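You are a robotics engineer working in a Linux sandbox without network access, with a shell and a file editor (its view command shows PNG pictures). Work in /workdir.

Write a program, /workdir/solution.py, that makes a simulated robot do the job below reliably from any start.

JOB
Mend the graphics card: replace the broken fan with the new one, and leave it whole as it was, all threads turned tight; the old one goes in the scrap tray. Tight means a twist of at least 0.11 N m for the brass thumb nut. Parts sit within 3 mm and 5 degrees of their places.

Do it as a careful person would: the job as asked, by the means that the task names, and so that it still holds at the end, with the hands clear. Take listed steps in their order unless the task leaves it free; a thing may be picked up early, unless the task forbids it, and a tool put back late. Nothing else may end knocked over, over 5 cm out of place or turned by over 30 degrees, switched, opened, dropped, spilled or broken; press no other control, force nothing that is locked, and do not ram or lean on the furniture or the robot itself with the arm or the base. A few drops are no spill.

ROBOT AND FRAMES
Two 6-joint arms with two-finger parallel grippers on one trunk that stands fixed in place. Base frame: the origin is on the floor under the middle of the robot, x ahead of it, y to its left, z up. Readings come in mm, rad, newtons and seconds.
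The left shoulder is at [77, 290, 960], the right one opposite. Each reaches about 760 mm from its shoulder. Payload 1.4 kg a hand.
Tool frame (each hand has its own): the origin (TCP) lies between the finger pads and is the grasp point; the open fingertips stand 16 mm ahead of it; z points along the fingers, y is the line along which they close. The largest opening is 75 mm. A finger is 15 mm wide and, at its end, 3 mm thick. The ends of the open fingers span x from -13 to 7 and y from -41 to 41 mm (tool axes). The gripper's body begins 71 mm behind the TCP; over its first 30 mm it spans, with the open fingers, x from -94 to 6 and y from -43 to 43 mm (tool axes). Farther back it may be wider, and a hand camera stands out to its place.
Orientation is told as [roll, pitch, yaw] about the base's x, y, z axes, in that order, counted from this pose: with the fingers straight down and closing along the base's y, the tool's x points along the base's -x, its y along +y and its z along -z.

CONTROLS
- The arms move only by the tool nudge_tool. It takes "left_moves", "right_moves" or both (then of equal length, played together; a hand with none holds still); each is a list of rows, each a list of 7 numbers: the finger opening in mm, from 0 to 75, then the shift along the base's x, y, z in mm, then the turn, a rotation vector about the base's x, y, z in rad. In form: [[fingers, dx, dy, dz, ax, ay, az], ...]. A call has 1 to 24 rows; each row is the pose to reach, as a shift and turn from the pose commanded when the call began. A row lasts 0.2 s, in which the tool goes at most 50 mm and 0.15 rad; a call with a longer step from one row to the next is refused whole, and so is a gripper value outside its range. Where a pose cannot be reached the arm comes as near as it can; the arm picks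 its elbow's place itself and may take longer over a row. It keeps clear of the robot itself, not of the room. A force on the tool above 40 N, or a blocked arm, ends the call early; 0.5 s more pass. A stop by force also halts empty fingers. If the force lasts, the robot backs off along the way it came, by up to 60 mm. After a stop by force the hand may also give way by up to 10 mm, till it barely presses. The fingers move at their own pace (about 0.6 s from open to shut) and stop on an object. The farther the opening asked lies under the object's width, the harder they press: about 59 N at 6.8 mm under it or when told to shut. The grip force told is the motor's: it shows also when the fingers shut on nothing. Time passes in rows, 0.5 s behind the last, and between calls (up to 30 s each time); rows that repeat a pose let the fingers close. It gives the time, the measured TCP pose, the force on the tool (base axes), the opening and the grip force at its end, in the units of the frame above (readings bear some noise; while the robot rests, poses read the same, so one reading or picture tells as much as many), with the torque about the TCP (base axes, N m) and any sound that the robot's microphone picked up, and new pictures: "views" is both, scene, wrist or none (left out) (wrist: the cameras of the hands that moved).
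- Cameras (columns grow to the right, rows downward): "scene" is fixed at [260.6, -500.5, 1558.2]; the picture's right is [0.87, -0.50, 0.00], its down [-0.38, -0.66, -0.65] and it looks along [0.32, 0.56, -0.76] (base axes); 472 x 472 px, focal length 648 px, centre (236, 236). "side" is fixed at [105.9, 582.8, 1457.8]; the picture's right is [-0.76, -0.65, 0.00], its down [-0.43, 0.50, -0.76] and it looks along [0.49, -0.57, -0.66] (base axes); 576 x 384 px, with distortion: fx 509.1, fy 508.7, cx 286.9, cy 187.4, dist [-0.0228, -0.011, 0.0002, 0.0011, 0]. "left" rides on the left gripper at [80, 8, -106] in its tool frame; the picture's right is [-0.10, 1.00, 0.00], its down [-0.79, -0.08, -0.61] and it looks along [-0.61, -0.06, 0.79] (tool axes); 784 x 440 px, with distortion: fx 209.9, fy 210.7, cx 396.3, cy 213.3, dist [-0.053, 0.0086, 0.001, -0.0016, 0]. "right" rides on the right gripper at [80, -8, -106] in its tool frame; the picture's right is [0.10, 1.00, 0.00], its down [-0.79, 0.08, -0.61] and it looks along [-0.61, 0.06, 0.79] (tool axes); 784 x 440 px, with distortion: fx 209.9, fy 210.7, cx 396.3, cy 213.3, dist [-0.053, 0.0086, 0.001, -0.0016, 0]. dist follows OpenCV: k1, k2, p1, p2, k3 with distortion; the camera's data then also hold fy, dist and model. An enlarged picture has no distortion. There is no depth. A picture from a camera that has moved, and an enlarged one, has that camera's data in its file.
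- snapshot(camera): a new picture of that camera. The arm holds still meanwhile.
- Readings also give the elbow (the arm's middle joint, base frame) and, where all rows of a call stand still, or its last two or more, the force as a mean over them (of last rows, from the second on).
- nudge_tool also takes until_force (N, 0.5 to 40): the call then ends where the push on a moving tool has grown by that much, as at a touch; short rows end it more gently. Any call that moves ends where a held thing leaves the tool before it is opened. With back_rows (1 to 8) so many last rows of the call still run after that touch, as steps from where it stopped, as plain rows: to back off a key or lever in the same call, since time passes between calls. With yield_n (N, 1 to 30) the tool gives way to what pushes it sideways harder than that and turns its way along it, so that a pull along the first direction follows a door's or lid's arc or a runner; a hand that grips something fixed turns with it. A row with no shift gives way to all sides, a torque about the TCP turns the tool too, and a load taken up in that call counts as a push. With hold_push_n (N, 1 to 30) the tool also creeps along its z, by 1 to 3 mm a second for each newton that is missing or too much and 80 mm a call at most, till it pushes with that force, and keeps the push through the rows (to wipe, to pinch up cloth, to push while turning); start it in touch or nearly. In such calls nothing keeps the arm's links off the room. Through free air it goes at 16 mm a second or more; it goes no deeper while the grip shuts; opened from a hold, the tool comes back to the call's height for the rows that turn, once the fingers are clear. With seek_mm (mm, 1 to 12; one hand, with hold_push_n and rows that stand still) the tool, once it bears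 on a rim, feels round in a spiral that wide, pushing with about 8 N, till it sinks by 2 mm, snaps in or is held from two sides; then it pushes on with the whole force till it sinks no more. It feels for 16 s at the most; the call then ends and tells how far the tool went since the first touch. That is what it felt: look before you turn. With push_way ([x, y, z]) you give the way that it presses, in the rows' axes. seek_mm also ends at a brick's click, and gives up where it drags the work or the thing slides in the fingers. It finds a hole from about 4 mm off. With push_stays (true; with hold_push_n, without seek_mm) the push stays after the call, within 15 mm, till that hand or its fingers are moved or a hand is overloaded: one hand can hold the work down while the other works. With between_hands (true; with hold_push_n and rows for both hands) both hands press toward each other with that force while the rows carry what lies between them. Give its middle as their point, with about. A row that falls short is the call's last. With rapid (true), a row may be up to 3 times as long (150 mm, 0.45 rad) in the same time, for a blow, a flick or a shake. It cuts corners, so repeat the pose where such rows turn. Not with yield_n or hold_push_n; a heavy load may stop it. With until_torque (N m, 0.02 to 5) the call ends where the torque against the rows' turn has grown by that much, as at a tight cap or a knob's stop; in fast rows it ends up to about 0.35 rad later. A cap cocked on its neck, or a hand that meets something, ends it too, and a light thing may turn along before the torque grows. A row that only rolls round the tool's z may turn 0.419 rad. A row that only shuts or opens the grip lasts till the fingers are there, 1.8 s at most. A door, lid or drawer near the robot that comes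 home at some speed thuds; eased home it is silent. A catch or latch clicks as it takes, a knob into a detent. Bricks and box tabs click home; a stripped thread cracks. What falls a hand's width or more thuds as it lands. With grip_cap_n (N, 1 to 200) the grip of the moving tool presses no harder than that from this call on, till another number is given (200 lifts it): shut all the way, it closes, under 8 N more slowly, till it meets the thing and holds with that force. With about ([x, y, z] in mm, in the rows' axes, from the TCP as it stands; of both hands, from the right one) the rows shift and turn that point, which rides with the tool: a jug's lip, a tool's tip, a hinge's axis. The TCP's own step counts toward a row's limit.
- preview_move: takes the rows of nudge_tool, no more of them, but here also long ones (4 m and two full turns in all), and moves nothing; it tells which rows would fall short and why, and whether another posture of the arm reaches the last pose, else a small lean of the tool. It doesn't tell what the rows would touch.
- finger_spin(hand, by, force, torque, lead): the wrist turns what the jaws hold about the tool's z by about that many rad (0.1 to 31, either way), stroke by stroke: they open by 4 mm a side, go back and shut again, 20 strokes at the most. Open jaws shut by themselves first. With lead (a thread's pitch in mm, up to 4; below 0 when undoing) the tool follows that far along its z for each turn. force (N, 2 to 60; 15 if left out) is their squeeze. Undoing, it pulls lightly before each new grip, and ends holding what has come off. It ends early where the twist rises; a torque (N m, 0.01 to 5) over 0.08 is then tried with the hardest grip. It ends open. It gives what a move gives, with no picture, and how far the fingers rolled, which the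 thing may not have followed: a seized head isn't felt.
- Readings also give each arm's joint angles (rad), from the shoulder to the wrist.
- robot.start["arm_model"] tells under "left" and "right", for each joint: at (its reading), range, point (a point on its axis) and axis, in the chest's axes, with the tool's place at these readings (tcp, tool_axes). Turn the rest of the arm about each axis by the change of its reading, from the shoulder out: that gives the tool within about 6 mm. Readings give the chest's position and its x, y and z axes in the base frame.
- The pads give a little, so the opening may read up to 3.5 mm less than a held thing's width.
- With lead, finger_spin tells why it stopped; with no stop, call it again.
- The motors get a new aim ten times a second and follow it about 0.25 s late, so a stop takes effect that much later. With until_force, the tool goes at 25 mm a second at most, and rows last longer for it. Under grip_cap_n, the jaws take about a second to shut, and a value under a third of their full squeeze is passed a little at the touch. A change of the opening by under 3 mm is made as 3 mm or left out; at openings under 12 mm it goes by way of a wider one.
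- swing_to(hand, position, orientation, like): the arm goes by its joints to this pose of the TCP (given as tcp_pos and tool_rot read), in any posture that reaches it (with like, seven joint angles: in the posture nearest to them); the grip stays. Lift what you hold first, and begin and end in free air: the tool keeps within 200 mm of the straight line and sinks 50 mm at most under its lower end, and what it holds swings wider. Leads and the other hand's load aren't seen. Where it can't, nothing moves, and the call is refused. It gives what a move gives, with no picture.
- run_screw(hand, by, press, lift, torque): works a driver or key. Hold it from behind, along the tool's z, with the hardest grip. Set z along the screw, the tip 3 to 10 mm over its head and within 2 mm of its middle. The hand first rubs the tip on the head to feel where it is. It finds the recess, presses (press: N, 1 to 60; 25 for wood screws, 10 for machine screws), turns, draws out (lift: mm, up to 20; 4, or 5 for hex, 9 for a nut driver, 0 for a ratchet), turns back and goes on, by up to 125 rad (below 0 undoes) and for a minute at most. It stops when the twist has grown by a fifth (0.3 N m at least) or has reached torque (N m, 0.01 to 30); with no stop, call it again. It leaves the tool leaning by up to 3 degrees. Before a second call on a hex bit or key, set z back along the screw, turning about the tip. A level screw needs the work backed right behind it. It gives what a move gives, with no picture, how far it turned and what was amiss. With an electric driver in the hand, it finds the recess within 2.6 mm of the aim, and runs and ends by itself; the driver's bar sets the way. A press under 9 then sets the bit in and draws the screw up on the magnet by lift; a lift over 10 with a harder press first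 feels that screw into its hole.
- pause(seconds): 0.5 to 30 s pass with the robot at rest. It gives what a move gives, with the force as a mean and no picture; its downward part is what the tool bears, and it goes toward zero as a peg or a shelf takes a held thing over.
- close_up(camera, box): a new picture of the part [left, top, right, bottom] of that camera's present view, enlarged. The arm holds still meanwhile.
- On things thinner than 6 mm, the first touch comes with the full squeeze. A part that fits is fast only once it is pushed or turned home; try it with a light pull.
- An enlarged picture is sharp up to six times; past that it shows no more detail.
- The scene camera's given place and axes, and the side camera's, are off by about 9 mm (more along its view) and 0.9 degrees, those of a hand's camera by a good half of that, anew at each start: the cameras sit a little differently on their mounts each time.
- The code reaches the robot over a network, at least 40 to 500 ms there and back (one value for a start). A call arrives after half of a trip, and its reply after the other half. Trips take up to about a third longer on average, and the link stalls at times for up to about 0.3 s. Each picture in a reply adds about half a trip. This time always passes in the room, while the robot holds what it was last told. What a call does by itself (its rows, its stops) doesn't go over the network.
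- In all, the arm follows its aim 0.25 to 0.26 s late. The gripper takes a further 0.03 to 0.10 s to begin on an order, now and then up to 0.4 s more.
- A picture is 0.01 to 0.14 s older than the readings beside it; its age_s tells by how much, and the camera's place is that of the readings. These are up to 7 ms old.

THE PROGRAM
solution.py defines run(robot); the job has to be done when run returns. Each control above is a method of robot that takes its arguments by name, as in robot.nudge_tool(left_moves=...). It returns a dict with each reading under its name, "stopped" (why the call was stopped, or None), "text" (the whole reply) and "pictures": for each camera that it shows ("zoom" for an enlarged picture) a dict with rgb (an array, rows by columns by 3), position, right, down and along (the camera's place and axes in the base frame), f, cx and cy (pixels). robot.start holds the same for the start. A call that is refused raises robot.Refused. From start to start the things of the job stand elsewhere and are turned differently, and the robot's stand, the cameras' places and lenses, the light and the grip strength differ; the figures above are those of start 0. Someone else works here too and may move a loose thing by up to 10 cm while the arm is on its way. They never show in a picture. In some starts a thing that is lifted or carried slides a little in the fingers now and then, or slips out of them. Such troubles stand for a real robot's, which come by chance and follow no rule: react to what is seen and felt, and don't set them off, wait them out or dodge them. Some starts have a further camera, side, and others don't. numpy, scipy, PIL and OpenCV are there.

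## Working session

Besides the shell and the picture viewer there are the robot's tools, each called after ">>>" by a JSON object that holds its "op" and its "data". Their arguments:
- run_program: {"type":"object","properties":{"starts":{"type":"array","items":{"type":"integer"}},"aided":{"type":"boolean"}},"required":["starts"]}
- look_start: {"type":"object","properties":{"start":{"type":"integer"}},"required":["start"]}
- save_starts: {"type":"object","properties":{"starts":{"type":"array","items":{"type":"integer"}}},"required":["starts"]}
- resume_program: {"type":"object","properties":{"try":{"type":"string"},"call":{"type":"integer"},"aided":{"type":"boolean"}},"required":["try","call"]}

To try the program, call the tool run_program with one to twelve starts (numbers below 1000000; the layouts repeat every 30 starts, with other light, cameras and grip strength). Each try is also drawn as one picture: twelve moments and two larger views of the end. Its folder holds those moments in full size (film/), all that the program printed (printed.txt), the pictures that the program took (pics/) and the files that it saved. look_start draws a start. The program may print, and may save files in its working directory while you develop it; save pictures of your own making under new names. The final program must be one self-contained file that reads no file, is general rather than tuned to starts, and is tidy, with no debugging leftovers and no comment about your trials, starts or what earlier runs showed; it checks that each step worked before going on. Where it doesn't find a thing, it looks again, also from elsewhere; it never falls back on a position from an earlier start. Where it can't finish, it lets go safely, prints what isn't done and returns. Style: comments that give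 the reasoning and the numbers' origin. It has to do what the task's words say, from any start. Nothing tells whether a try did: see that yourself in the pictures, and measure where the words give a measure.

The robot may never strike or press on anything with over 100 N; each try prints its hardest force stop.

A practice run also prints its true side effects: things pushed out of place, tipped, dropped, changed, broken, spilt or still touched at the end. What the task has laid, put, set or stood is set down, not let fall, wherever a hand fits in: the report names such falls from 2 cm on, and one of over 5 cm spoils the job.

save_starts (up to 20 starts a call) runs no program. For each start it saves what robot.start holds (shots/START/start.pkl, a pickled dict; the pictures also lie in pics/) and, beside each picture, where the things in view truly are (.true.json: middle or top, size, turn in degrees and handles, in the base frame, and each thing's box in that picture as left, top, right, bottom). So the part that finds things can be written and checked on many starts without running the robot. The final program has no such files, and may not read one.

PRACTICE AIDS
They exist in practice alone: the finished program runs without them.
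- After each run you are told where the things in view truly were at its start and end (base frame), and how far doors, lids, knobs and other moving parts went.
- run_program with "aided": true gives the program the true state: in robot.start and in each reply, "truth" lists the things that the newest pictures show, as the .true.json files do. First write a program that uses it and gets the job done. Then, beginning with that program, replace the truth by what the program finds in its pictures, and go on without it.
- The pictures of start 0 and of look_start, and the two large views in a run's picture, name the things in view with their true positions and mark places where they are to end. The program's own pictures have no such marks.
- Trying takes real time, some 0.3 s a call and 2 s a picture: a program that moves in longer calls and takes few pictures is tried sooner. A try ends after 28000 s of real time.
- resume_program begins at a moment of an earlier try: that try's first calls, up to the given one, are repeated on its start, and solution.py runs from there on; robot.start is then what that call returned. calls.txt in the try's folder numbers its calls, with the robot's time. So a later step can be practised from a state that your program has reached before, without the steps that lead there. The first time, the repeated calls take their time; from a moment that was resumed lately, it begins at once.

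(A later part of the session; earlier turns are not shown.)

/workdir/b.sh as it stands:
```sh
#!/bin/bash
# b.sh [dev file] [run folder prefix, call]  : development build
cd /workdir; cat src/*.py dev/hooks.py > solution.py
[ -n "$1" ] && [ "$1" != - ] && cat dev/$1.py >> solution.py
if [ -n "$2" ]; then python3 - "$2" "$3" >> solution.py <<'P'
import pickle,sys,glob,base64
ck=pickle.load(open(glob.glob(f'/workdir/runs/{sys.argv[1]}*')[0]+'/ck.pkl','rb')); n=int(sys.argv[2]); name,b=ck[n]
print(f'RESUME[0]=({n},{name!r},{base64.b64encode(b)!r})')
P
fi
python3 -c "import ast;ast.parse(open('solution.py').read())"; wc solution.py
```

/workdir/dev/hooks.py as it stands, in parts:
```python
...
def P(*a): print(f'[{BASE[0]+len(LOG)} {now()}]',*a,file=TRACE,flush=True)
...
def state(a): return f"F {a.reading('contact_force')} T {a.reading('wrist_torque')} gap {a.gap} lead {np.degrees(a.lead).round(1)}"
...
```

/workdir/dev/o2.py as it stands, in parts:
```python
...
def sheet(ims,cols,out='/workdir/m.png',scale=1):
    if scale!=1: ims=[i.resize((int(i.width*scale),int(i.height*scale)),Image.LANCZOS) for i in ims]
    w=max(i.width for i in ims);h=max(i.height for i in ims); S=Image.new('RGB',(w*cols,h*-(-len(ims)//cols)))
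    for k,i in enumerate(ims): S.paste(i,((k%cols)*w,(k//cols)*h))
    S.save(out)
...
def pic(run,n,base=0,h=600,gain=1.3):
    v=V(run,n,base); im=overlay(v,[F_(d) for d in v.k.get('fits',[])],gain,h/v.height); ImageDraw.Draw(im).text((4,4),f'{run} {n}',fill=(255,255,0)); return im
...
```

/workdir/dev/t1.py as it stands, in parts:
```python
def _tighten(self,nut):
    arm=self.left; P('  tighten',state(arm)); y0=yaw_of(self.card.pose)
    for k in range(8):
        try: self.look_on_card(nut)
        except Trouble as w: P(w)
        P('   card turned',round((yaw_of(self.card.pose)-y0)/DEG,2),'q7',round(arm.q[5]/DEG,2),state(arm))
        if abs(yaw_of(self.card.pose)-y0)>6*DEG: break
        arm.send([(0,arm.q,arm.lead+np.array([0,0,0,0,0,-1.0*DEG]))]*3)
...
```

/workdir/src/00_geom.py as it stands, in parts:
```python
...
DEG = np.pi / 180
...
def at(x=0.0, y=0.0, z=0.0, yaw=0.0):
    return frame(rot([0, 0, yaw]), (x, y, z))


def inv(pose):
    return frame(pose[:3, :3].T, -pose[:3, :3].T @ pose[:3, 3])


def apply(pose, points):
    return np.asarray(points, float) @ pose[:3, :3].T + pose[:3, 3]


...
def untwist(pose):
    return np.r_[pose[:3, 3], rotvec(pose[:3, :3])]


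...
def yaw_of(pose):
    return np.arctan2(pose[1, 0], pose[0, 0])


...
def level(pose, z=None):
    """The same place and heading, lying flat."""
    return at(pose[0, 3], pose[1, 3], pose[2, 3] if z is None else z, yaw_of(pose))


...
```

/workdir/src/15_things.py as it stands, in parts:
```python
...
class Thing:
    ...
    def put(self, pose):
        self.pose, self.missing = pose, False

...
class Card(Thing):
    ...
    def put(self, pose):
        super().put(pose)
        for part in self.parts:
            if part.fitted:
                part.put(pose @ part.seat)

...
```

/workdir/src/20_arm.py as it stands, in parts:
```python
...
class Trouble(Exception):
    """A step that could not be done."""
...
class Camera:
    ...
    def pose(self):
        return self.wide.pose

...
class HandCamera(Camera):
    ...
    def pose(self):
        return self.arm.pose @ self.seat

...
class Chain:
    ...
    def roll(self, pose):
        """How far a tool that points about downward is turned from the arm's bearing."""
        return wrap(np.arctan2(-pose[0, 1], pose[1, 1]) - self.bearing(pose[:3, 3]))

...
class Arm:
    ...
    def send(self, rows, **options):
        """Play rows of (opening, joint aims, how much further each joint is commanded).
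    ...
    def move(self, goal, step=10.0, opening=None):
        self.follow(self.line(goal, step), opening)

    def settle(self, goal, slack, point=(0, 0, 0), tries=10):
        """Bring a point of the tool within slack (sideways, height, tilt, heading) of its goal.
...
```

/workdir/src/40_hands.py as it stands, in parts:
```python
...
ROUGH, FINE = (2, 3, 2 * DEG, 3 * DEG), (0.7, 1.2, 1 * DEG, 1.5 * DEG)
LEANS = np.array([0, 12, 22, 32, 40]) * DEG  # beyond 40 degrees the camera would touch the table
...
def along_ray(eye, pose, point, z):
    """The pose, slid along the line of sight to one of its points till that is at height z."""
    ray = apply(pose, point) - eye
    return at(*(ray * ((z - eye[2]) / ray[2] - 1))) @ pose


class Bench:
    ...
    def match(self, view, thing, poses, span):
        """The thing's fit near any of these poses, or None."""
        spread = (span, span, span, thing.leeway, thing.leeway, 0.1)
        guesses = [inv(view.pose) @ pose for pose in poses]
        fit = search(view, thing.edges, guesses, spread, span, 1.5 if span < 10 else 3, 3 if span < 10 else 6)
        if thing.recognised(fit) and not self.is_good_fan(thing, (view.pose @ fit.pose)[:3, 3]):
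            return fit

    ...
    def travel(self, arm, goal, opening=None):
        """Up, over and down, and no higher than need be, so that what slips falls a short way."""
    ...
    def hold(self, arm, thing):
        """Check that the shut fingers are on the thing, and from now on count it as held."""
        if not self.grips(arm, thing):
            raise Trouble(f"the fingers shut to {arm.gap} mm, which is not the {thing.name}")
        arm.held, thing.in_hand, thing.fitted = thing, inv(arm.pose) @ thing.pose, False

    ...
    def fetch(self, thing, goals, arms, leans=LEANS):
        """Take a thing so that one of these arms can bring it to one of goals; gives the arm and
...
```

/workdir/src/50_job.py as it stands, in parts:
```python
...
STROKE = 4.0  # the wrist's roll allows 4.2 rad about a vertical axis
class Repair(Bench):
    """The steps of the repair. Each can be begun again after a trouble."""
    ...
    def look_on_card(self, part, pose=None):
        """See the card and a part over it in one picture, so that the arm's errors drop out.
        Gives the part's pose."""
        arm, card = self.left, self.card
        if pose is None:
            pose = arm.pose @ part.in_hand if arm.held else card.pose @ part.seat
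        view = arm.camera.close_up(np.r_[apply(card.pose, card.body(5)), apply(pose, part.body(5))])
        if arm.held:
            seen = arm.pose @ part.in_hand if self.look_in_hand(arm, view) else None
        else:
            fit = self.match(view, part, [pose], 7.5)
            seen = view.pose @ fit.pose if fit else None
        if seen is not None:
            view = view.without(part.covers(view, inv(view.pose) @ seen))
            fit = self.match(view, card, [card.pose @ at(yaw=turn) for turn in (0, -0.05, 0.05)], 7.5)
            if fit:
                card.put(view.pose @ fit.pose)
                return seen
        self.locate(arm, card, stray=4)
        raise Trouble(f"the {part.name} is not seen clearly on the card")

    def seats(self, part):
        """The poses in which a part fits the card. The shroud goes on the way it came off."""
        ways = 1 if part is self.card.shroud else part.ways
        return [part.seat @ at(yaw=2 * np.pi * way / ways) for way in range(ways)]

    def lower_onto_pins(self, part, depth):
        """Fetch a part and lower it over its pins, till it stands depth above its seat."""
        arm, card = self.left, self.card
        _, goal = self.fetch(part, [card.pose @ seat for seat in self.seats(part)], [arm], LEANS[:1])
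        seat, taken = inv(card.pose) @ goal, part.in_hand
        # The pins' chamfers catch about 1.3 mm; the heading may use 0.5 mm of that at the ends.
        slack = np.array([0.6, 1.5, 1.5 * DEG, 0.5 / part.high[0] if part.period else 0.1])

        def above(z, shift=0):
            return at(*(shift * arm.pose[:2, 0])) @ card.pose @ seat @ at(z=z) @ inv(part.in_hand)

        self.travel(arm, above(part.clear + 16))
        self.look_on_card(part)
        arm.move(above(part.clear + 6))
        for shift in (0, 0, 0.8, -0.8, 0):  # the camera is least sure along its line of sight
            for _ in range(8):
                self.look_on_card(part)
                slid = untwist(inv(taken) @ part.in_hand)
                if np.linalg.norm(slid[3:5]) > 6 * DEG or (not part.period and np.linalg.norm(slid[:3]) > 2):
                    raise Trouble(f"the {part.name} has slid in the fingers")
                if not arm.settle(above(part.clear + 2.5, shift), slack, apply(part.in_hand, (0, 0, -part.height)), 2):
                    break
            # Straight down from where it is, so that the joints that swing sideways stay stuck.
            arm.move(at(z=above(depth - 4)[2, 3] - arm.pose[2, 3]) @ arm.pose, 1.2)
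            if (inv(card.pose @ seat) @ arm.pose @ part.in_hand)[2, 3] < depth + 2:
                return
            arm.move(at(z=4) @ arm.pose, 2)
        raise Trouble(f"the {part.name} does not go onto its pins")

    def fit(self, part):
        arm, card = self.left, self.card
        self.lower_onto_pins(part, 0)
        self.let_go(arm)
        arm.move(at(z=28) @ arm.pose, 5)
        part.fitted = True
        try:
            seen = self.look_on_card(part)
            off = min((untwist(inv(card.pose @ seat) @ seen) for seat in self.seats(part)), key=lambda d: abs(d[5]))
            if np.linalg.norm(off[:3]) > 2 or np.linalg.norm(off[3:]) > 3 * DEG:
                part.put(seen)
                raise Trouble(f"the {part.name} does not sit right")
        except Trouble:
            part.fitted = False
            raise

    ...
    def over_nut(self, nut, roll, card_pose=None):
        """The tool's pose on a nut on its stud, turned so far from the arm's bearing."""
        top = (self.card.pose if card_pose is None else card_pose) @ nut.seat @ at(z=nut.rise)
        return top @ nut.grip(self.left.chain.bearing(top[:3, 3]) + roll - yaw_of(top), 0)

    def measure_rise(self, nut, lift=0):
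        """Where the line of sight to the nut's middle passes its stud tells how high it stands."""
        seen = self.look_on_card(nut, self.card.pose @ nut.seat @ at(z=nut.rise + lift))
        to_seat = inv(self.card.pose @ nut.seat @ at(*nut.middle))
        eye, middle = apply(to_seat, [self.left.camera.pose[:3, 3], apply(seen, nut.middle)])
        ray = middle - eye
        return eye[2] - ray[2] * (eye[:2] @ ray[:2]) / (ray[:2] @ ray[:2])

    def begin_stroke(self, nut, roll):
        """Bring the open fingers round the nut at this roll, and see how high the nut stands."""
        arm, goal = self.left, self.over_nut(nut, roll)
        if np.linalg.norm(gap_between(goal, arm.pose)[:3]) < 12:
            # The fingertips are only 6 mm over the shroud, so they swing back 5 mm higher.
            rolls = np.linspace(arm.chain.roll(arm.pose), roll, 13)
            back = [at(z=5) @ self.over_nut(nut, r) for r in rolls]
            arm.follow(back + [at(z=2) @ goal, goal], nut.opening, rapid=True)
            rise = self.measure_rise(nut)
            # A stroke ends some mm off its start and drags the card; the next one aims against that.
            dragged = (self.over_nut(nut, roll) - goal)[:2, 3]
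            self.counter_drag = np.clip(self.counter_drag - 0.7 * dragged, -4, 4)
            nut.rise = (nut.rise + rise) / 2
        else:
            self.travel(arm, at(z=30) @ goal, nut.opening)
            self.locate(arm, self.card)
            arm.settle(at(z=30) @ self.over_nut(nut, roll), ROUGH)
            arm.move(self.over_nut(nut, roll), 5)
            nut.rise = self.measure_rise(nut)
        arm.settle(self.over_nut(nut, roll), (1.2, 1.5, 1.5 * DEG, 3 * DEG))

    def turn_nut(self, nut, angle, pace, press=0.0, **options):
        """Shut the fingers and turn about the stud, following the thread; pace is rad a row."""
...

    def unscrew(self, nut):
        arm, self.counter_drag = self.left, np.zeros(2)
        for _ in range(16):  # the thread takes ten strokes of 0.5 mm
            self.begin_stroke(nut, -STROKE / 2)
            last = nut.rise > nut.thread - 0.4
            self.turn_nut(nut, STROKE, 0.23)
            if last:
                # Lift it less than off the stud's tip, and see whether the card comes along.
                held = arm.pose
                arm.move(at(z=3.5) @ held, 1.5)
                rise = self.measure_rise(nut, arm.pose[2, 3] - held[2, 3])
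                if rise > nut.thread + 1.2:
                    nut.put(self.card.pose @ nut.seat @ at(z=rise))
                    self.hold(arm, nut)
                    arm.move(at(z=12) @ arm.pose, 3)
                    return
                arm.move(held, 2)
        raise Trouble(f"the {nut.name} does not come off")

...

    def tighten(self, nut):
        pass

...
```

```bash
cd /workdir && grep -l "left the tool" runs/*/trace.txt runs/*/printed.txt 2>/dev/null; ls runs | tr '\n' ' '; grep -n "screw on" -A46 runs/018_start14/trace.txt | cut -c1-170 | head -64; python3 -c "
exec(open('dev/o2.py').read())
sheet([pic('018_start14',n,h=520) for n in (272,274,276,279)],2)"
```

```text
003_start2 004_start2 005_start14 006_start1 006_start12 006_start14 006_start22 006_start26 006_start44 006_start48 006_start8 007_start14 007_start22 008_start14 009_start14 010_start14 011_start14 012_start14 013_start14 014_start14 015_start31 015_start33 015_start35 015_start39 015_start40 015_start47 015_start50 015_start53 015_start57 015_start59 016_start10 016_start14 016_start35 016_start9 017_start10 017_start14 017_start35 017_start9 018_start0 018_start14 018_start21 018_start3 273:[260 474.6] CHECKPOINT screw on the thumb nut at the card's end
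274-[260 474.6]   pick left thumb nut at the card's end lean 0 roll -0.09 stretch 0.827 strain 0
275-[261 479.5]    travelled left [416. 115. 822.] miss [ 2.3 -0.3  0.4 -0.1 -0.1  0.1]
276-[262 479.5]      fit e card's end span 7.5 n 61/74 0.82  [ 1.3 -2.4  1.9  0.   0.  -3.5] 0.0s
277-[262 479.5]    saw thumb nut at the card's end [ 414.8  116.2  756.  -171.     0. ]  truth@262 [417, 359, 748, -38, 0] [407, 122, 748, -39, 0]
278-[264 481.4]      fit e card's end span 7.5 n 53/74 0.72  [ 0.5  0.6  1.  -0.   0.  -3.4] 0.0s
279-[264 481.4]    saw thumb nut at the card's end [ 414.7  115.2  756.  -174.4    0. ]  truth@264 [417, 359, 748, -38, 0] [407, 122, 748, -39, 0]
280-[265 482.3]    settle 1 [ 1.7 -1.6  0.5  0.   0.  -0.6]
281-[267 484.3]      fit e card's end span 7.5 n 46/74 0.62  [ 0.1 -0.2  0.9  0.1 -0.1 -0.1] 0.0s
282-[267 484.3]    saw thumb nut at the card's end [ 414.9  115.   756.  -174.4    0. ]  truth@267 [417, 359, 748, -38, 0] [407, 122, 748, -39, 0]
283-[268 485.2]    settle 1 [-0.3  0.1  1.   0.1  0.2  0.1]
284-[270 489.3]   picked [ 412.3  116.4  778.1 -174.4    0.5] F [0.8, 0.5, -3.8] T [0.03, -0.04, -0.02] gap 14.6 lead [ 0.3 -1.5 -1.2  0.7  0.1  0.2]
285-[271 491.9]    travelled left [410. 180. 818.] miss [ 2.2 -2.   2.4  0.1 -0.2 -0.5]
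286-[272 491.9]      fit e card's end span 4.5 n 32/32 1.00  [-0.9  0.7  0.9 -0.  -0.  -0. ] 0.0s
287-[272 491.9]      fit card span 7.5 n 266/317 0.84  [-0.6 -1.8  1.4 -1.1  0.5 -0.5] 0.1s
288-[272 491.9]    on card e card's end [ -1.1   1.4  21.3   1.1   0.3 -89.1] truth@272 [417, 359, 748, -38, 0] [401, 187, 803, -25, 1]
289-[274 492.8]      fit e card's end span 4.5 n 32/32 1.00  [ 0.4 -0.5  1.  -0.   0.  -0. ] 0.0s
290-[274 492.8]      fit card span 7.5 n 263/312 0.84  [ 0.2  0.6 -0.1  0.1 -0.1  0.3] 0.1s
291-[274 492.8]    on card e card's end [ -3.1  -2.3  12.5  -0.6  -0.2 -90.1] truth@274 [417, 359, 748, -38, 0] [397, 188, 795, -26, 2]
292-[275 493.7]    settle 1 [-0.3  0.3 -0.8  0.2  0.3 -1. ]
293-[276 493.7]      fit e card's end span 4.5 n 32/32 1.00  [ 0.3 -0.6  1.  -0.   0.  -0. ] 0.0s
294-[276 493.7]      fit card span 7.5 n 260/312 0.83  [-1.   0.3  0.4  0.1  0.  -0.2] 0.1s
295-[276 493.7]    on card e card's end [  1.2   0.1  11.5   0.4  -0.2 -88.9] truth@276 [417, 359, 748, -38, 0] [400, 184, 794, -24, 1]
296-[278 495.4]    settle 2 [ 0.1 -0.4 -0.5  0.2  0.   0.6]
297-[279 495.4]      fit e card's end span 4.5 n 31/32 0.97  [ 0.4 -0.5  1.1 -0.   0.  -0. ] 0.0s
298-[279 495.4]      fit card span 7.5 n 255/310 0.82  [ 0.6  0.2 -0.2  0.1 -0.1  0.3] 0.1s
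299-[279 495.4]    on card e card's end [ -1.   -0.4  11.6  -0.1  -0.2 -90.9] truth@279 [417, 359, 748, -38, 0] [399, 187, 794, -26, 1]
300-[281 497.1]    settle 2 [ 0.   0.1 -0.3  0.2  0.1  0.1]
301-[282 497.1]      fit e card's end span 4.5 n 32/32 1.00  [ 0.4 -0.4  0.9 -0.   0.  -0. ] 0.0s
302-[282 497.1]      fit card span 7.5 n 262/311 0.84  [-0.5 -0.3  0.1 -0.2  0.2 -0.1] 0.1s
303-[282 497.1]    on card e card's end [  0.5   0.3  11.4   0.4  -0.1 -90. ] truth@282 [417, 359, 748, -38, 0] [400, 185, 794, -25, 1]
304-[282 497.1]    settle 0 [-0.6  0.5 -0.4  0.3  0.3 -0.1]
305-[283 500.0]   let_go [ 409.9  180.4  794.3 -161.3    0.8] F [-0.7, 0.5, 5.9] T [-0.01, 0.03, -0.08] gap 14.6 lead [ 0.1  2.   0.4 -1.2  0.1  0.8]
306-[286 506.5]      fit e card's end span 7.5 n 35/74 0.47 FAIL [-10.6  -3.8  -6.8   0.    0.    0. ] 0.0s
307-[287 506.5]      fit card span 7.5 n 184/217 0.85  [ 1.5  0.6 -0.1  0.7 -0.4 -0.3] 0.1s
308-[287 506.5]    saw card [388.3 243.2 772.9 -71.6   0.5] learnt truth@287 [379, 249, 763, -72, 0]
309-[287 506.5] TROUBLE the thumb nut at the card's end is not seen clearly on the card
310-[289 512.7]    travelled left [410. 180. 830.] miss [ 1.4 -0.2  2.4 -0.1 -0.4  0.3]
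311-[290 512.7]      fit card span 7.5 n 214/238 0.90  [ 0.5  0.9  0.1  0.1 -0.1  0.2] 0.1s
312-[290 512.7]    saw card [389.  243.1 772.8 -71.4   0.4] learnt truth@290 [379, 249, 763, -72, 0]
313-[291 513.6]    settle 1 [ 1.  -0.1  0.5 -0.  -0.1 -0. ]
314-[293 515.8]      fit e card's end span 7.5 n 38/74 0.51 FAIL [-13.1  -3.2  -9.3   0.1  -0.    0. ] 0.0s
315-[294 515.8]      fit card span 7.5 n 180/213 0.85  [ 0.3  0.4 -0.2  0.3 -0.1 -0.2] 0.1s
316-[294 515.8]    saw card [389.2 242.9 772.5 -71.7   0.4] learnt truth@294 [379, 249, 763, -72, 0]
317-[294 515.8] TROUBLE the thumb nut at the card's end is not seen clearly on the card
318-[296 522.0]    travelled left [410. 180. 830.] miss [ 3.4 -0.7  2.3 -0.1 -0.5  0.4]
319-[297 522.0]      fit card span 7.5 n 219/238 0.92  [-0.8 -1.1  0.5 -0.4  0.2  0.3] 0.1s
```

View /workdir/m.png

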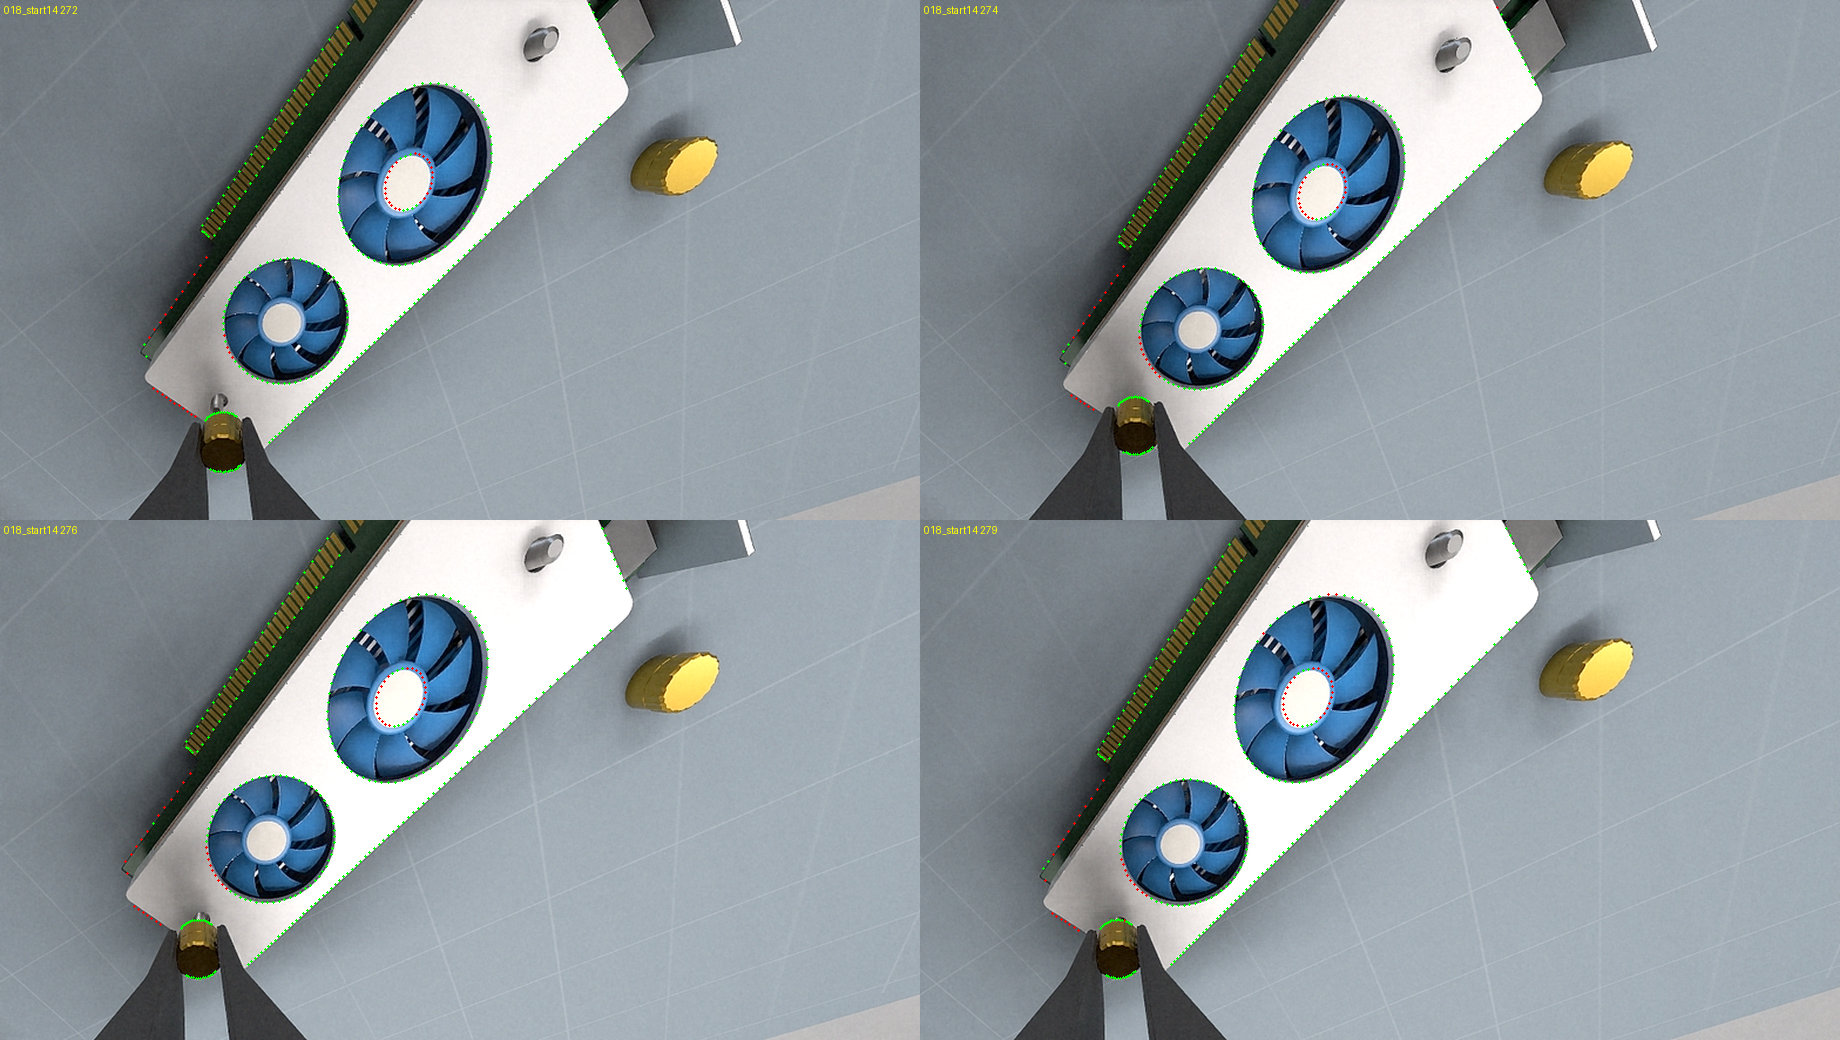

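```bash
cd /workdir && python3 - <<'E'
import re
p='src/50_job.py'; s=open(p).read()
a=s.index("    def lower_onto_pins("); b=s.index("    def fit(self, part):")
s=s[:a]+'''    def gauge(self, nut, seat):
        """Stand the held nut on the shroud, beside its stud. Its distance from the camera, which
        so small a thing shows poorly, is then that of the shroud."""
        arm, card = self.left, self.card

        def beside(z):
            return card.pose @ at(0, 19, z) @ seat @ inv(nut.in_hand)  # the fingers clear the stud by 4 mm

        self.travel(arm, beside(nut.clear + 14))
        self.look_on_card(nut)
        arm.move(beside(nut.clear + 4))
        arm.settle(beside(nut.clear + 4), ROUGH)
        arm.move(beside(-6), 2)
        seen = inv(card.pose) @ self.look_on_card(nut)
        seen = inv(card.pose) @ arm.pose @ nut.in_hand
        eye = apply(inv(card.pose), arm.camera.pose[:3, 3])
        nut.in_hand = inv(arm.pose) @ card.pose @ along_ray(eye, seen, nut.middle, nut.height / 2)
        arm.move(at(z=nut.clear + 8) @ arm.pose, 3)

    def lower_onto_pins(self, part, depth):
        """Fetch a part and lower it over its pins, till it stands depth above its seat."""
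        arm, card = self.left, self.card
        _, goal = self.fetch(part, [card.pose @ seat for seat in self.seats(part)], [arm], LEANS[:1])
        seat = inv(card.pose) @ goal
        # The pins' chamfers catch about 1.3 mm; the heading may use 0.5 mm of that at the ends.
        slack = np.array([0.6, 1.5, 1.5 * DEG, 0.5 / part.high[0] if part.period else 0.1])

        def above(z, shift=0):
            return at(*(shift * arm.pose[:2, 0])) @ card.pose @ seat @ at(z=z) @ inv(part.in_hand)

        if isinstance(part, Nut):
            self.gauge(part, seat)
        else:
            self.travel(arm, above(part.clear + 16))
            self.look_on_card(part)
        taken = part.in_hand
        arm.move(above(part.clear + 5), 6)
        for shift in (0, 0, 0.8, -0.8, 0):  # the camera is least sure along its line of sight
            for _ in range(8):
                self.look_on_card(part)
                slid = untwist(inv(taken) @ part.in_hand)
                if np.linalg.norm(slid[3:5]) > 6 * DEG or (not part.period and np.linalg.norm(slid[:3]) > 2):
                    raise Trouble(f"the {part.name} has slid in the fingers")
                if not arm.settle(above(part.clear + 2.5, shift), slack, apply(part.in_hand, (0, 0, -part.height)), 2):
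                    break
            # Straight down from where it is, so that the joints that swing sideways stay stuck.
            arm.move(at(z=above(depth - 5)[2, 3] - arm.pose[2, 3]) @ arm.pose, 1.2)
            self.look_on_card(part)
            if (inv(card.pose @ seat) @ arm.pose @ part.in_hand)[2, 3] < depth + 1.7:
                return
            arm.move(at(z=5) @ arm.pose, 2)
        raise Trouble(f"the {part.name} does not go onto its pins")

'''+s[b:]
s=s.replace('''        seen = inv(card.pose) @ self.look_on_card(nut)
        seen = inv(card.pose) @ arm.pose @ nut.in_hand
''','''        self.look_on_card(nut)
        seen = inv(card.pose) @ arm.pose @ nut.in_hand
''')
s=s.replace('''            rise = self.measure_rise(nut)
            # A stroke''','''            rise = self.measure_rise(nut)
            # A stroke''').replace('''            nut.rise = (nut.rise + rise) / 2
''','').replace('''            nut.rise = self.measure_rise(nut)
        arm.settle(self.over_nut(nut, roll), (1.2''','''            rise = self.measure_rise(nut)
        nut.rise = np.clip(nut.rise, rise - 1.2, rise + 1.2)  # counting turns is finer than the picture
        arm.settle(self.over_nut(nut, roll), (1.2''')
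a=s.index("    def unscrew("); b=s.index("    def tighten(")
s=s[:a]+'''    def lifts_off(self, nut):
        """Try a light pull: either the nut leaves its stud, or the card's end comes along."""
        arm, held = self.left, self.left.pose
        arm.move(at(z=9) @ held, 1.5)
        lift = arm.pose[2, 3] - held[2, 3]
        rise = self.measure_rise(nut, lift)
        if rise < nut.thread + lift / 2:
            arm.move(held, 1.5)
            self.card.put(level(self.card.pose))
            return False
        nut.put(self.card.pose @ nut.seat @ at(z=rise))
        self.hold(arm, nut)
        arm.move(at(z=10) @ arm.pose, 3)
        return True

    def unscrew(self, nut):
        self.counter_drag = np.zeros(2)
        for _ in range(16):  # the thread takes ten strokes of 0.5 mm
            self.begin_stroke(nut, -STROKE / 2)
            self.turn_nut(nut, STROKE, 0.23)
            if nut.rise > nut.thread - 0.4 and self.lifts_off(nut):
                return
        raise Trouble(f"the {nut.name} does not come off")

    def screw_on(self, nut):
        arm, self.counter_drag = self.left, np.zeros(2)
        if not nut.fitted:
            self.lower_onto_pins(nut, nut.thread)
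            arm.held = nut.in_hand = None
            nut.fitted, nut.rise = True, nut.thread
            self.turn_nut(nut, -STROKE / 2 - arm.chain.roll(arm.pose), 0.12, press=1.5, until_torque=0.12)
        for _ in range(18):
            self.begin_stroke(nut, STROKE / 2)
            if nut.rise > 0.9:
                self.turn_nut(nut, -STROKE, 0.23, press=1.0, until_torque=0.15)
            elif self.turn_nut(nut, -STROKE, 0.07, until_torque=0.12):
                self.tighten(nut)
                arm.move(at(z=30) @ arm.pose, 5, nut.opening)
                return
        raise Trouble(f"the {nut.name} does not come tight")

'''+s[b:]
s=s.replace("fit = self.match(view, card, [card.pose @ at(yaw=turn) for turn in (0, -0.05, 0.05)], 7.5)","fit = self.match(view, card, [level(card.pose) @ at(yaw=turn) for turn in (0, -0.05, 0.05)], 7.5)")
open(p,'w').write(s)
E
cat > dev/t2.py <<'E'
exec_t1=1
def _tighten(self,nut):
    arm=self.left; P('  tighten',state(arm)); y0=yaw_of(self.card.pose)
    for k in range(10):
        try: self.look_on_card(nut)
        except Trouble as w: P(w)
        P('   card turned',round((yaw_of(self.card.pose)-y0)/DEG,2),'q7',round(arm.q[5]/DEG,2),state(arm))
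        if abs(yaw_of(self.card.pose)-y0)>6*DEG and k>3: break
        arm.send([(0,arm.q,arm.lead+np.array([0,0,0,0,0,-1.0*DEG]))]*3)
Repair.tighten=_tighten
_steps=Repair.steps
def _s2(self):
    S=_steps(self); k=int(abs(self.left.link.robot.start['left_tcp_pos'][0])*10)%2 if not RESUME[0] else 0
    return S[:2]+[S[2+k],S[8+k],S[-1]]
Repair.steps=_s2
E
./b.sh t2
```

```text
 1724 10323 84845 solution.py
```

>>> {"op": "run_program", "data": {"starts": [14,0,3,21], "aided": true}}

```text
start 14: the program ran to its end; ended at 402 s after 207 calls; force stops 0; side effects: none; picture: runs/019_start14/film.png
truly, at the start (base frame, mm): graphics card middle [384.0, 259.0, 760.0], turned -75.0 degrees; blue fan middle [381.0, 278.0, 764.0], turned -75.0 degrees; new fan middle [506.0, 125.0, 745.0], turned 113.0 degrees; fan shroud middle [389.0, 251.0, 763.0], turned -75.0 degrees; brass thumb nut middle [371.0, 316.0, 780.0], turned -75.0 degrees; brass thumb nut middle [406.0, 187.0, 780.0], turned -75.0 degrees; broken fan middle [396.0, 224.0, 764.0], turned -75.0 degrees; scrap tray top [375.0, -44.0, 744.0], turned 5.0 degrees; scrap tray middle [375.0, -44.0, 753.0], turned 5.0 degrees
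truly, at the end (base frame, mm): graphics card middle [384.0, 259.0, 760.0], turned -78.0 degrees; blue fan middle [383.0, 278.0, 764.0], turned -78.0 degrees; new fan middle [506.0, 125.0, 745.0], turned 113.0 degrees; fan shroud middle [389.0, 251.0, 763.0], turned -78.0 degrees; brass thumb nut middle [375.0, 316.0, 780.0], turned -54.0 degrees; brass thumb nut middle [403.0, 185.0, 780.0], turned -78.0 degrees; broken fan middle [395.0, 224.0, 764.0], turned -78.0 degrees; scrap tray top [375.0, -44.0, 744.0], turned 5.0 degrees; scrap tray middle [375.0, -44.0, 753.0], turned 5.0 degrees
The fan is replaced, both nuts are tight, and the broken fan is in the scrap tray.
calls 207 sim 402.2 real 575

start 0: the program ran to its end; ended at 658 s after 325 calls; force stops 0; side effects: none; picture: runs/019_start0/film.png
truly, at the start (base frame, mm): graphics card middle [445.0, 84.0, 760.0], turned -44.0 degrees; blue fan middle [433.0, 99.0, 764.0], turned -44.0 degrees; new fan middle [358.0, -89.0, 745.0], turned -90.0 degrees; fan shroud middle [453.0, 80.0, 763.0], turned -44.0 degrees; brass thumb nut middle [405.0, 126.0, 780.0], turned -44.0 degrees; brass thumb nut middle [502.0, 33.0, 780.0], turned -44.0 degrees; broken fan middle [474.0, 60.0, 764.0], turned -44.0 degrees; scrap tray top [570.0, -150.0, 744.0], turned -90.0 degrees; scrap tray middle [570.0, -150.0, 753.0], turned -90.0 degrees
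truly, at the end (base frame, mm): graphics card middle [372.0, 91.0, 760.0], turned -39.0 degrees; blue fan middle [359.0, 106.0, 764.0], turned -39.0 degrees; new fan middle [229.0, 7.0, 51.0], turned -95.0 degrees; fan shroud middle [381.0, 88.0, 763.0], turned -39.0 degrees; brass thumb nut middle [329.0, 131.0, 780.0], turned -39.0 degrees; brass thumb nut middle [433.0, 46.0, 780.0], turned 157.0 degrees; broken fan middle [403.0, 71.0, 764.0], turned -39.0 degrees; scrap tray top [562.0, -165.0, 744.0], turned -79.0 degrees; scrap tray middle [562.0, -165.0, 753.0], turned -79.0 degrees
Trying to screw on the thumb nut at the card's end: the card is not where it was.
Trying to screw on the thumb nut at the card's end: the left arm stopped: left hand out of reach, approached as far as the arm can.
Trying to screw on the thumb nut at the card's end: the card is not where it was.
Trying to screw on the thumb nut at the card's end: the card is not where it was.
The fan is replaced, both nuts are tight, and the broken fan is in the scrap tray.
calls 325 sim 658.1 real 1005

start 3: the program ran to its end; ended at 511 s after 239 calls; force stops 0; side effects: none; picture: runs/019_start3/film.png
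truly, at the start (base frame, mm): graphics card middle [416.0, 100.0, 760.0], turned -112.0 degrees; blue fan middle [425.0, 117.0, 764.0], turned -112.0 degrees; new fan middle [490.0, -119.0, 745.0], turned -160.0 degrees; fan shroud middle [415.0, 91.0, 763.0], turned -112.0 degrees; brass thumb nut middle [440.0, 153.0, 780.0], turned -112.0 degrees; brass thumb nut middle [390.0, 29.0, 780.0], turned -112.0 degrees; broken fan middle [405.0, 65.0, 764.0], turned -112.0 degrees; scrap tray top [630.0, -22.0, 744.0], turned -41.0 degrees; scrap tray middle [630.0, -22.0, 753.0], turned -41.0 degrees; leaflet middle [620.0, 385.0, 873.0], turned -60.0 degrees
truly, at the end (base frame, mm): graphics card middle [414.0, 109.0, 760.0], turned -114.0 degrees; blue fan middle [425.0, 124.0, 764.0], turned -114.0 degrees; new fan middle [490.0, -119.0, 745.0], turned -160.0 degrees; fan shroud middle [413.0, 99.0, 763.0], turned -114.0 degrees; brass thumb nut middle [441.0, 160.0, 780.0], turned -130.0 degrees; brass thumb nut middle [386.0, 38.0, 780.0], turned -114.0 degrees; broken fan middle [402.0, 74.0, 764.0], turned -114.0 degrees; scrap tray top [630.0, -22.0, 744.0], turned -41.0 degrees; leaflet middle [620.0, 385.0, 873.0], turned -60.0 degrees
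The fan is replaced, both nuts are tight, and the broken fan is in the scrap tray.
calls 239 sim 510.6 real 743

start 21: the program ran to its end; ended at 620 s after 265 calls; force stops 0; side effects: none; picture: runs/019_start21/film.png
truly, at the start (base frame, mm): graphics card middle [525.0, 111.0, 760.0], turned -69.0 degrees; blue fan middle [521.0, 130.0, 764.0], turned -69.0 degrees; new fan middle [344.0, -178.0, 745.0], turned 177.0 degrees; fan shroud middle [531.0, 103.0, 763.0], turned -69.0 degrees; brass thumb nut middle [508.0, 166.0, 780.0], turned -69.0 degrees; brass thumb nut middle [555.0, 41.0, 780.0], turned -69.0 degrees; broken fan middle [541.0, 77.0, 764.0], turned -69.0 degrees; scrap tray top [515.0, -129.0, 744.0], turned 137.0 degrees; scrap tray middle [515.0, -129.0, 753.0], turned 137.0 degrees
truly, at the end (base frame, mm): graphics card middle [413.0, 287.0, 760.0], turned 100.0 degrees; blue fan middle [414.0, 268.0, 764.0], turned 100.0 degrees; new fan middle [344.0, -178.0, 745.0], turned 177.0 degrees; fan shroud middle [409.0, 295.0, 763.0], turned 100.0 degrees; brass thumb nut middle [421.0, 229.0, 780.0], turned 83.0 degrees; brass thumb nut middle [397.0, 361.0, 780.0], turned 100.0 degrees; broken fan middle [404.0, 323.0, 764.0], turned 100.0 degrees; scrap tray top [515.0, -129.0, 744.0], turned 137.0 degrees; scrap tray middle [515.0, -129.0, 753.0], turned 137.0 degrees
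Trying to screw on the thumb nut by the bracket: the card has moved.
Trying to screw on the thumb nut by the bracket: the card is not where it was.
Trying to screw on the thumb nut by the bracket: the card has moved.
Trying to screw on the thumb nut by the bracket: the card is not where it was.
Trying to screw on the thumb nut by the bracket: the card has moved.
Trying to screw on the thumb nut by the bracket: the card is not where it was.
Not done: screw on the thumb nut by the bracket; take the hands clear
calls 265 sim 620.4 real 898
```

```bash
cd /workdir; f(){ grep -v "fit \|travelled\|settle" runs/$1/trace.txt | cut -c1-${2:-165}; }; f 019_start14 | sed -n '/CHECKPOINT take off/,$p' | tail -n +17
```

```text
[62 132.2]    rise 3.66 pred 3.57 stud [382.1 311.9] yaw [-74.8   0.4] cd [ 0.1 -0.4] truth@62 [371, 316, 784, 92, 0] [407, 187, 780, -75, 0]
[64 138.5]    turned False (4.0, 0.23) roll 2.0 F [2.3, 2.6, -1.5] T [0.1, -0.17, -0.1] gap 14.3 lead [ 0.7 -1.1  0.5  0.1 -1.   1.1]
[66 143.3]    rise 4.04 pred 4.07 stud [382.2 311.1] yaw [-75.3   0.4] cd [-0.5 -1. ] truth@66 [372, 316, 784, -40, 0] [407, 187, 780, -75, 0]
[68 149.6]    turned False (4.0, 0.23) roll 2.01 F [3.7, 3.4, -0.3] T [-0.02, 0.11, -0.09] gap 14.3 lead [ 0.5 -1.1  0.4 -0.3 -1.3  0.4]
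[70 151.9]    rise 4.36 pred 4.58 stud [379.1 311.4] yaw [-73.4   1.2] cd [-0.5 -0.4] truth@70 [367, 314, 788, -169, 1] [407, 186, 781, -73, 1]
[73 158.6]    rise 4.64 pred 4.58 stud [375.4 309.4] yaw [-72.7   0.4] cd [-0.5 -0.4] truth@73 [365, 314, 785, -169, 0] [406, 186, 780, -72, 0]
[75 165.0]    turned False (4.0, 0.23) roll 1.99 F [0.7, 1.6, -1.0] T [0.06, -0.08, -0.09] gap 14.6 lead [ 0.4 -1.   0.3 -0.6  0.3  1.2]
[77 167.4]    rise 14.37 pred 4.7 stud [377.  312.3] yaw [-72.8   0.5] cd [2.  1.2] truth@77 [364, 314, 795, 60, 1] [406, 186, 780, -72, 0]
[78 169.3]   set_down left thumb nut by the bracket [ 445.   340.   756.  -162.8    0. ]
[81 176.3]   let_go [ 445.3  339.9  755.7 -162.9    0.1] F [-0.4, 2.1, 6.2] T [0.01, 0.03, 0.0] gap 14.6 lead [ 0.4  1.8  0.9 -1.6 -0.5  0.6]
[83 179.8] CHECKPOINT screw on the thumb nut by the bracket
[83 179.8]   pick left thumb nut by the bracket lean 0 roll 0.2 stretch 0.799 strain 0
[85 182.0]    saw thumb nut by the bracket [ 444.1  339.9  756.  -166.5    0.1]  truth@85 [432, 343, 748, -30, 0] [406, 186, 780, -72, 0]
[87 183.9]    saw thumb nut by the bracket [ 443.7  338.7  756.  -166.4    0.1]  truth@87 [432, 343, 748, -30, 0] [406, 186, 780, -72, 0]
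[89 186.0]    saw thumb nut by the bracket [ 444.3  339.3  756.  -170.4    0.2]  truth@89 [432, 343, 748, -30, 0] [406, 186, 780, -72, 0]
[93 191.8]   picked [ 442.5  339.1  778.  -170.4    0.5] F [0.1, 0.3, -3.1] T [-0.01, -0.09, 0.03] gap 14.3 lead [ 0.1 -1.6 -1.   0.7  0.1  0.4]
[95 194.7]    on card  the bracket [ -2.7  19.1  19.1  -0.3   0.2 -89.9] truth@95 [382, 322, 800, -22, 0] [406, 186, 780, -72, 0]
[98 198.6]    on card  the bracket [ -0.5  15.4  -0.9  -0.4  -0.3 -90.6] truth@98 [379, 319, 780, -23, 0] [406, 186, 780, -72, 0]
[101 202.5]    on card  the bracket [ -0.3   0.3  11.5   0.4  -0.1 -89.3] truth@101 [365, 314, 792, -22, 1] [406, 186, 780, -72, 0]
[103 205.6]    on card  the bracket [  0.3  -1.5   7.7   0.1  -0.2 -89.5] truth@103 [363, 313, 788, -22, 1] [406, 186, 780, -72, 0]
[105 207.4]    on card  the bracket [  0.8  -2.1  11.3  -0.3  -0.5 -89.6] truth@105 [363, 312, 792, -22, 1] [406, 186, 780, -72, 0]
[107 208.3]    on card  the bracket [  0.3   0.5  10.9   0.3  -0.1 -91.2] truth@107 [365, 314, 791, -24, 1] [406, 186, 780, -72, 0]
[110 210.0]    on card  the bracket [ -0.4  -1.3  11.3  -0.2  -0.4 -91.6] truth@110 [364, 314, 792, -24, 1] [406, 186, 780, -72, 0]
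[112 211.1]    on card  the bracket [  0.4   0.1  11.    0.2  -0.1 -91. ] truth@112 [365, 314, 791, -24, 1] [406, 186, 780, -72, 0]
[114 214.3]    on card  the bracket [  0.    0.2   4.6  -0.1  -0.1 -91. ] truth@114 [365, 314, 785, -24, 0] [406, 186, 780, -72, 0]
[116 222.2]    turned False (np.float64(-2.245125623170488), 0.12) roll -2.0 F [2.5, -2.6, -1.7] T [-0.15, -0.12, 0.07] gap 14.6 lead [-0.3 -0.9  0.7 -1.2  0.8 -1. ]
[118 227.0]    rise 4.25 pred 4.41 stud [376.1 312.1] yaw [-72.8   0.4] cd [0. 0.] truth@118 [365, 314, 785, -153, 0] [406, 187, 780, -72, 0]
[120 230.7]    reply stopped in row 7 (left hand): the torque grew by the amount asked; the commanded pose is now the measured one ['stopped in row 7 (left hand): th
[120 230.7]    turned True (-4.0, 0.23) roll 1.45 F [3.4, 1.3, 1.9] T [-0.1, -0.37, -0.06] gap 14.6 lead [0. 0. 0. 0. 0. 0.]
[122 235.5]    rise 4.14 pred 3.9 stud [374.5 312.1] yaw [-72.5   0.5] cd [ 0.8 -1.3] truth@122 [364, 314, 785, 176, 0] [405, 187, 780, -72, 0]
[125 243.0]    turned False (-4.0, 0.23) roll -1.95 F [2.6, -1.9, -1.3] T [-0.22, -0.24, 0.13] gap 14.6 lead [-0.6 -1.1  0.8 -1.2  0.7 -4.2]
[127 247.8]    rise 3.72 pred 3.4 stud [374.1 312.5] yaw [-72.4   0.6] cd [ 1.9 -1.3] truth@127 [364, 314, 784, -50, 0] [405, 187, 780, -72, 0]
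[135 258.7]    turned False (-4.0, 0.23) roll -1.92 F [2.3, -1.4, -1.0] T [-0.19, -0.23, 0.06] gap 14.6 lead [-0.6 -1.3  0.8 -0.4  0.7 -4.3]
[137 263.4]    rise 3.29 pred 2.89 stud [374.7 313.2] yaw [-72.5   0.5] cd [ 2.1 -1.5] truth@137 [364, 314, 784, 85, 0] [406, 187, 780, -72, 0]
[145 274.3]    turned False (-4.0, 0.23) roll -1.91 F [4.2, -2.2, -1.8] T [-0.19, -0.24, 0.07] gap 14.6 lead [-0.6 -1.3  1.  -0.7  1.1 -4.1]
[147 279.1]    rise 2.71 pred 2.38 stud [375.4 313. ] yaw [-72.7   0.6] cd [ 1.7 -2. ] truth@147 [365, 315, 783, -142, 0] [406, 187, 780, -72, 0]
[149 285.8]    turned False (-4.0, 0.23) roll -1.92 F [3.7, -1.2, -0.1] T [-0.18, -0.26, 0.07] gap 14.3 lead [-0.4 -1.5  1.3 -1.2  0.8 -4. ]
[151 290.6]    rise 2.24 pred 1.87 stud [375.3 313.2] yaw [-72.8   0.5] cd [ 1.2 -1.9] truth@151 [365, 315, 783, -7, 0] [406, 187, 780, -72, 0]
[156 299.7]    turned False (-4.0, 0.23) roll -1.91 F [3.4, -0.2, -1.6] T [-0.21, -0.24, 0.1] gap 14.6 lead [-0.5 -1.5  1.1 -0.9  0.6 -3.8]
[158 304.5]    rise 1.81 pred 1.36 stud [375.  313.5] yaw [-72.7   0.5] cd [ 1.3 -2. ] truth@158 [365, 315, 782, 125, 0] [406, 188, 780, -72, 0]
[161 311.9]    turned False (-4.0, 0.23) roll -1.95 F [3.4, -1.9, -0.5] T [-0.15, -0.25, 0.05] gap 14.6 lead [-0.7 -1.2  0.9 -0.9  0.8 -3.9]
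[163 316.7]    rise 1.14 pred 0.85 stud [374.7 313.6] yaw [-72.5   0.5] cd [ 1.5 -2.2] truth@163 [364, 315, 782, -100, 0] [406, 188, 780, -72, 0]
[171 336.0]    turned False (-4.0, 0.07) roll -1.94 F [3.2, -1.6, -0.9] T [-0.05, -0.17, 0.11] gap 14.6 lead [-0.6 -1.4  0.8 -0.8  0.5 -3.8]
[173 340.7]    rise 0.74 pred 0.34 stud [374.3 313.8] yaw [-72.4   0.5] cd [ 1.7 -2.3] truth@173 [364, 315, 781, 33, 0] [405, 188, 780, -72, 0]
[181 359.7]    turned False (-4.0, 0.07) roll -1.94 F [3.4, -2.3, -1.3] T [-0.1, -0.21, 0.03] gap 14.6 lead [-0.6 -1.4  0.7 -0.9  0.1 -4.1]
[183 364.4]    rise 0.19 pred 0.0 stud [373.5 313.6] yaw [-72.1   0.6] cd [ 2.  -2.4] truth@183 [363, 315, 781, 168, 0] [405, 188, 780, -72, 0]
[190 384.2]    reply stopped in row 12 (left hand): the torque grew by the amount asked; the commanded pose is now the measured one ['stopped in row 12 (left hand): 
[190 384.2]    turned True (-4.0, 0.07) roll -1.73 F [-1.0, 0.4, -0.2] T [0.07, 0.09, -0.06] gap 14.3 lead [0. 0. 0. 0. 0. 0.]
[190 384.2]   tighten F [-1.0, 0.4, -0.2] T [0.07, 0.09, -0.06] gap 14.3 lead [0. 0. 0. 0. 0. 0.]
[191 384.2]    on card  the bracket [-0.1  0.1  0.4 -0.2  0.5  4. ] truth@191 [370, 317, 780, -50, 0] [403, 187, 780, -76, 0]
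[191 384.2]    card turned -3.96 q7 -90.59 F [-1.0, 0.4, -0.2] T [0.07, 0.09, -0.06] gap 14.3 lead [0. 0. 0. 0. 0. 0.]
[193 385.5]    on card  the bracket [-0.3  0.1  0.5  0.  -0.  -0. ] truth@193 [370, 317, 780, -50, 0] [403, 187, 780, -76, 0]
[193 385.5]    card turned -3.95 q7 -90.59 F [0.0, 0.4, 0.1] T [0.03, 0.13, 0.08] gap 14.3 lead [ 0. -0.  0. -0. -0. -1.]
[195 386.8]    on card  the bracket [-0.2  0.2  0.5  0.  -0.   0.1] truth@195 [370, 317, 780, -50, 0] [403, 187, 780, -76, 0]
[195 386.8]    card turned -4.06 q7 -90.67 F [-1.3, 0.1, 0.0] T [0.03, 0.11, 0.1] gap 14.3 lead [-0.  -0.   0.   0.  -0.  -1.9]
[197 388.2]    on card  the bracket [-0.2  0.1  0.4  0.  -0.   0.2] truth@197 [371, 317, 780, -50, 0] [403, 187, 780, -76, 0]
[197 388.2]    card turned -4.28 q7 -91.13 F [0.1, 0.3, -0.4] T [-0.02, 0.06, 0.23] gap 14.3 lead [ 0.  -0.  -0.   0.  -0.  -2.5]
[199 389.5]    on card  the bracket [-0.2  0.1  0.3 -0.  -0.   0.5] truth@199 [372, 317, 780, -51, 0] [403, 186, 780, -76, 0]
[199 389.5]    card turned -4.77 q7 -92.07 F [0.1, -0.5, 1.4] T [0.01, 0.12, 0.3] gap 14.3 lead [ 0.   0.1 -0.1  0.2  0.1 -2.5]
[201 390.8]    on card  the bracket [-0.2  0.1  0.4  0.  -0.   0.4] truth@201 [373, 316, 780, -52, 0] [403, 186, 780, -77, 0]
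[201 390.8]    card turned -5.16 q7 -92.9 F [-0.6, 0.6, -0.2] T [-0.1, 0.11, 0.29] gap 14.3 lead [ 0.   0.  -0.1  0.2  0.1 -2.7]
[203 392.1]    on card  the bracket [-0.2  0.   0.3 -0.   0.1  0.4] truth@203 [374, 316, 780, -52, 0] [403, 186, 780, -77, 0]
[203 392.1]    card turned -5.54 q7 -93.79 F [-2.2, 0.4, -0.7] T [-0.09, 0.1, 0.27] gap 14.3 lead [-0.   0.  -0.1  0.3  0.  -2.8]
[205 393.4]    on card  the bracket [-0.2 -0.   0.3  0.1 -0.1  0.5] truth@205 [375, 316, 780, -53, 0] [403, 185, 780, -78, 0]
[205 393.4]    card turned -6.04 q7 -94.86 F [0.2, 0.5, 0.0] T [-0.09, 0.19, 0.31] gap 14.6 lead [-0.   0.  -0.   0.3  0.  -2.7]
[206 396.8] CHECKPOINT take the hands clear
```

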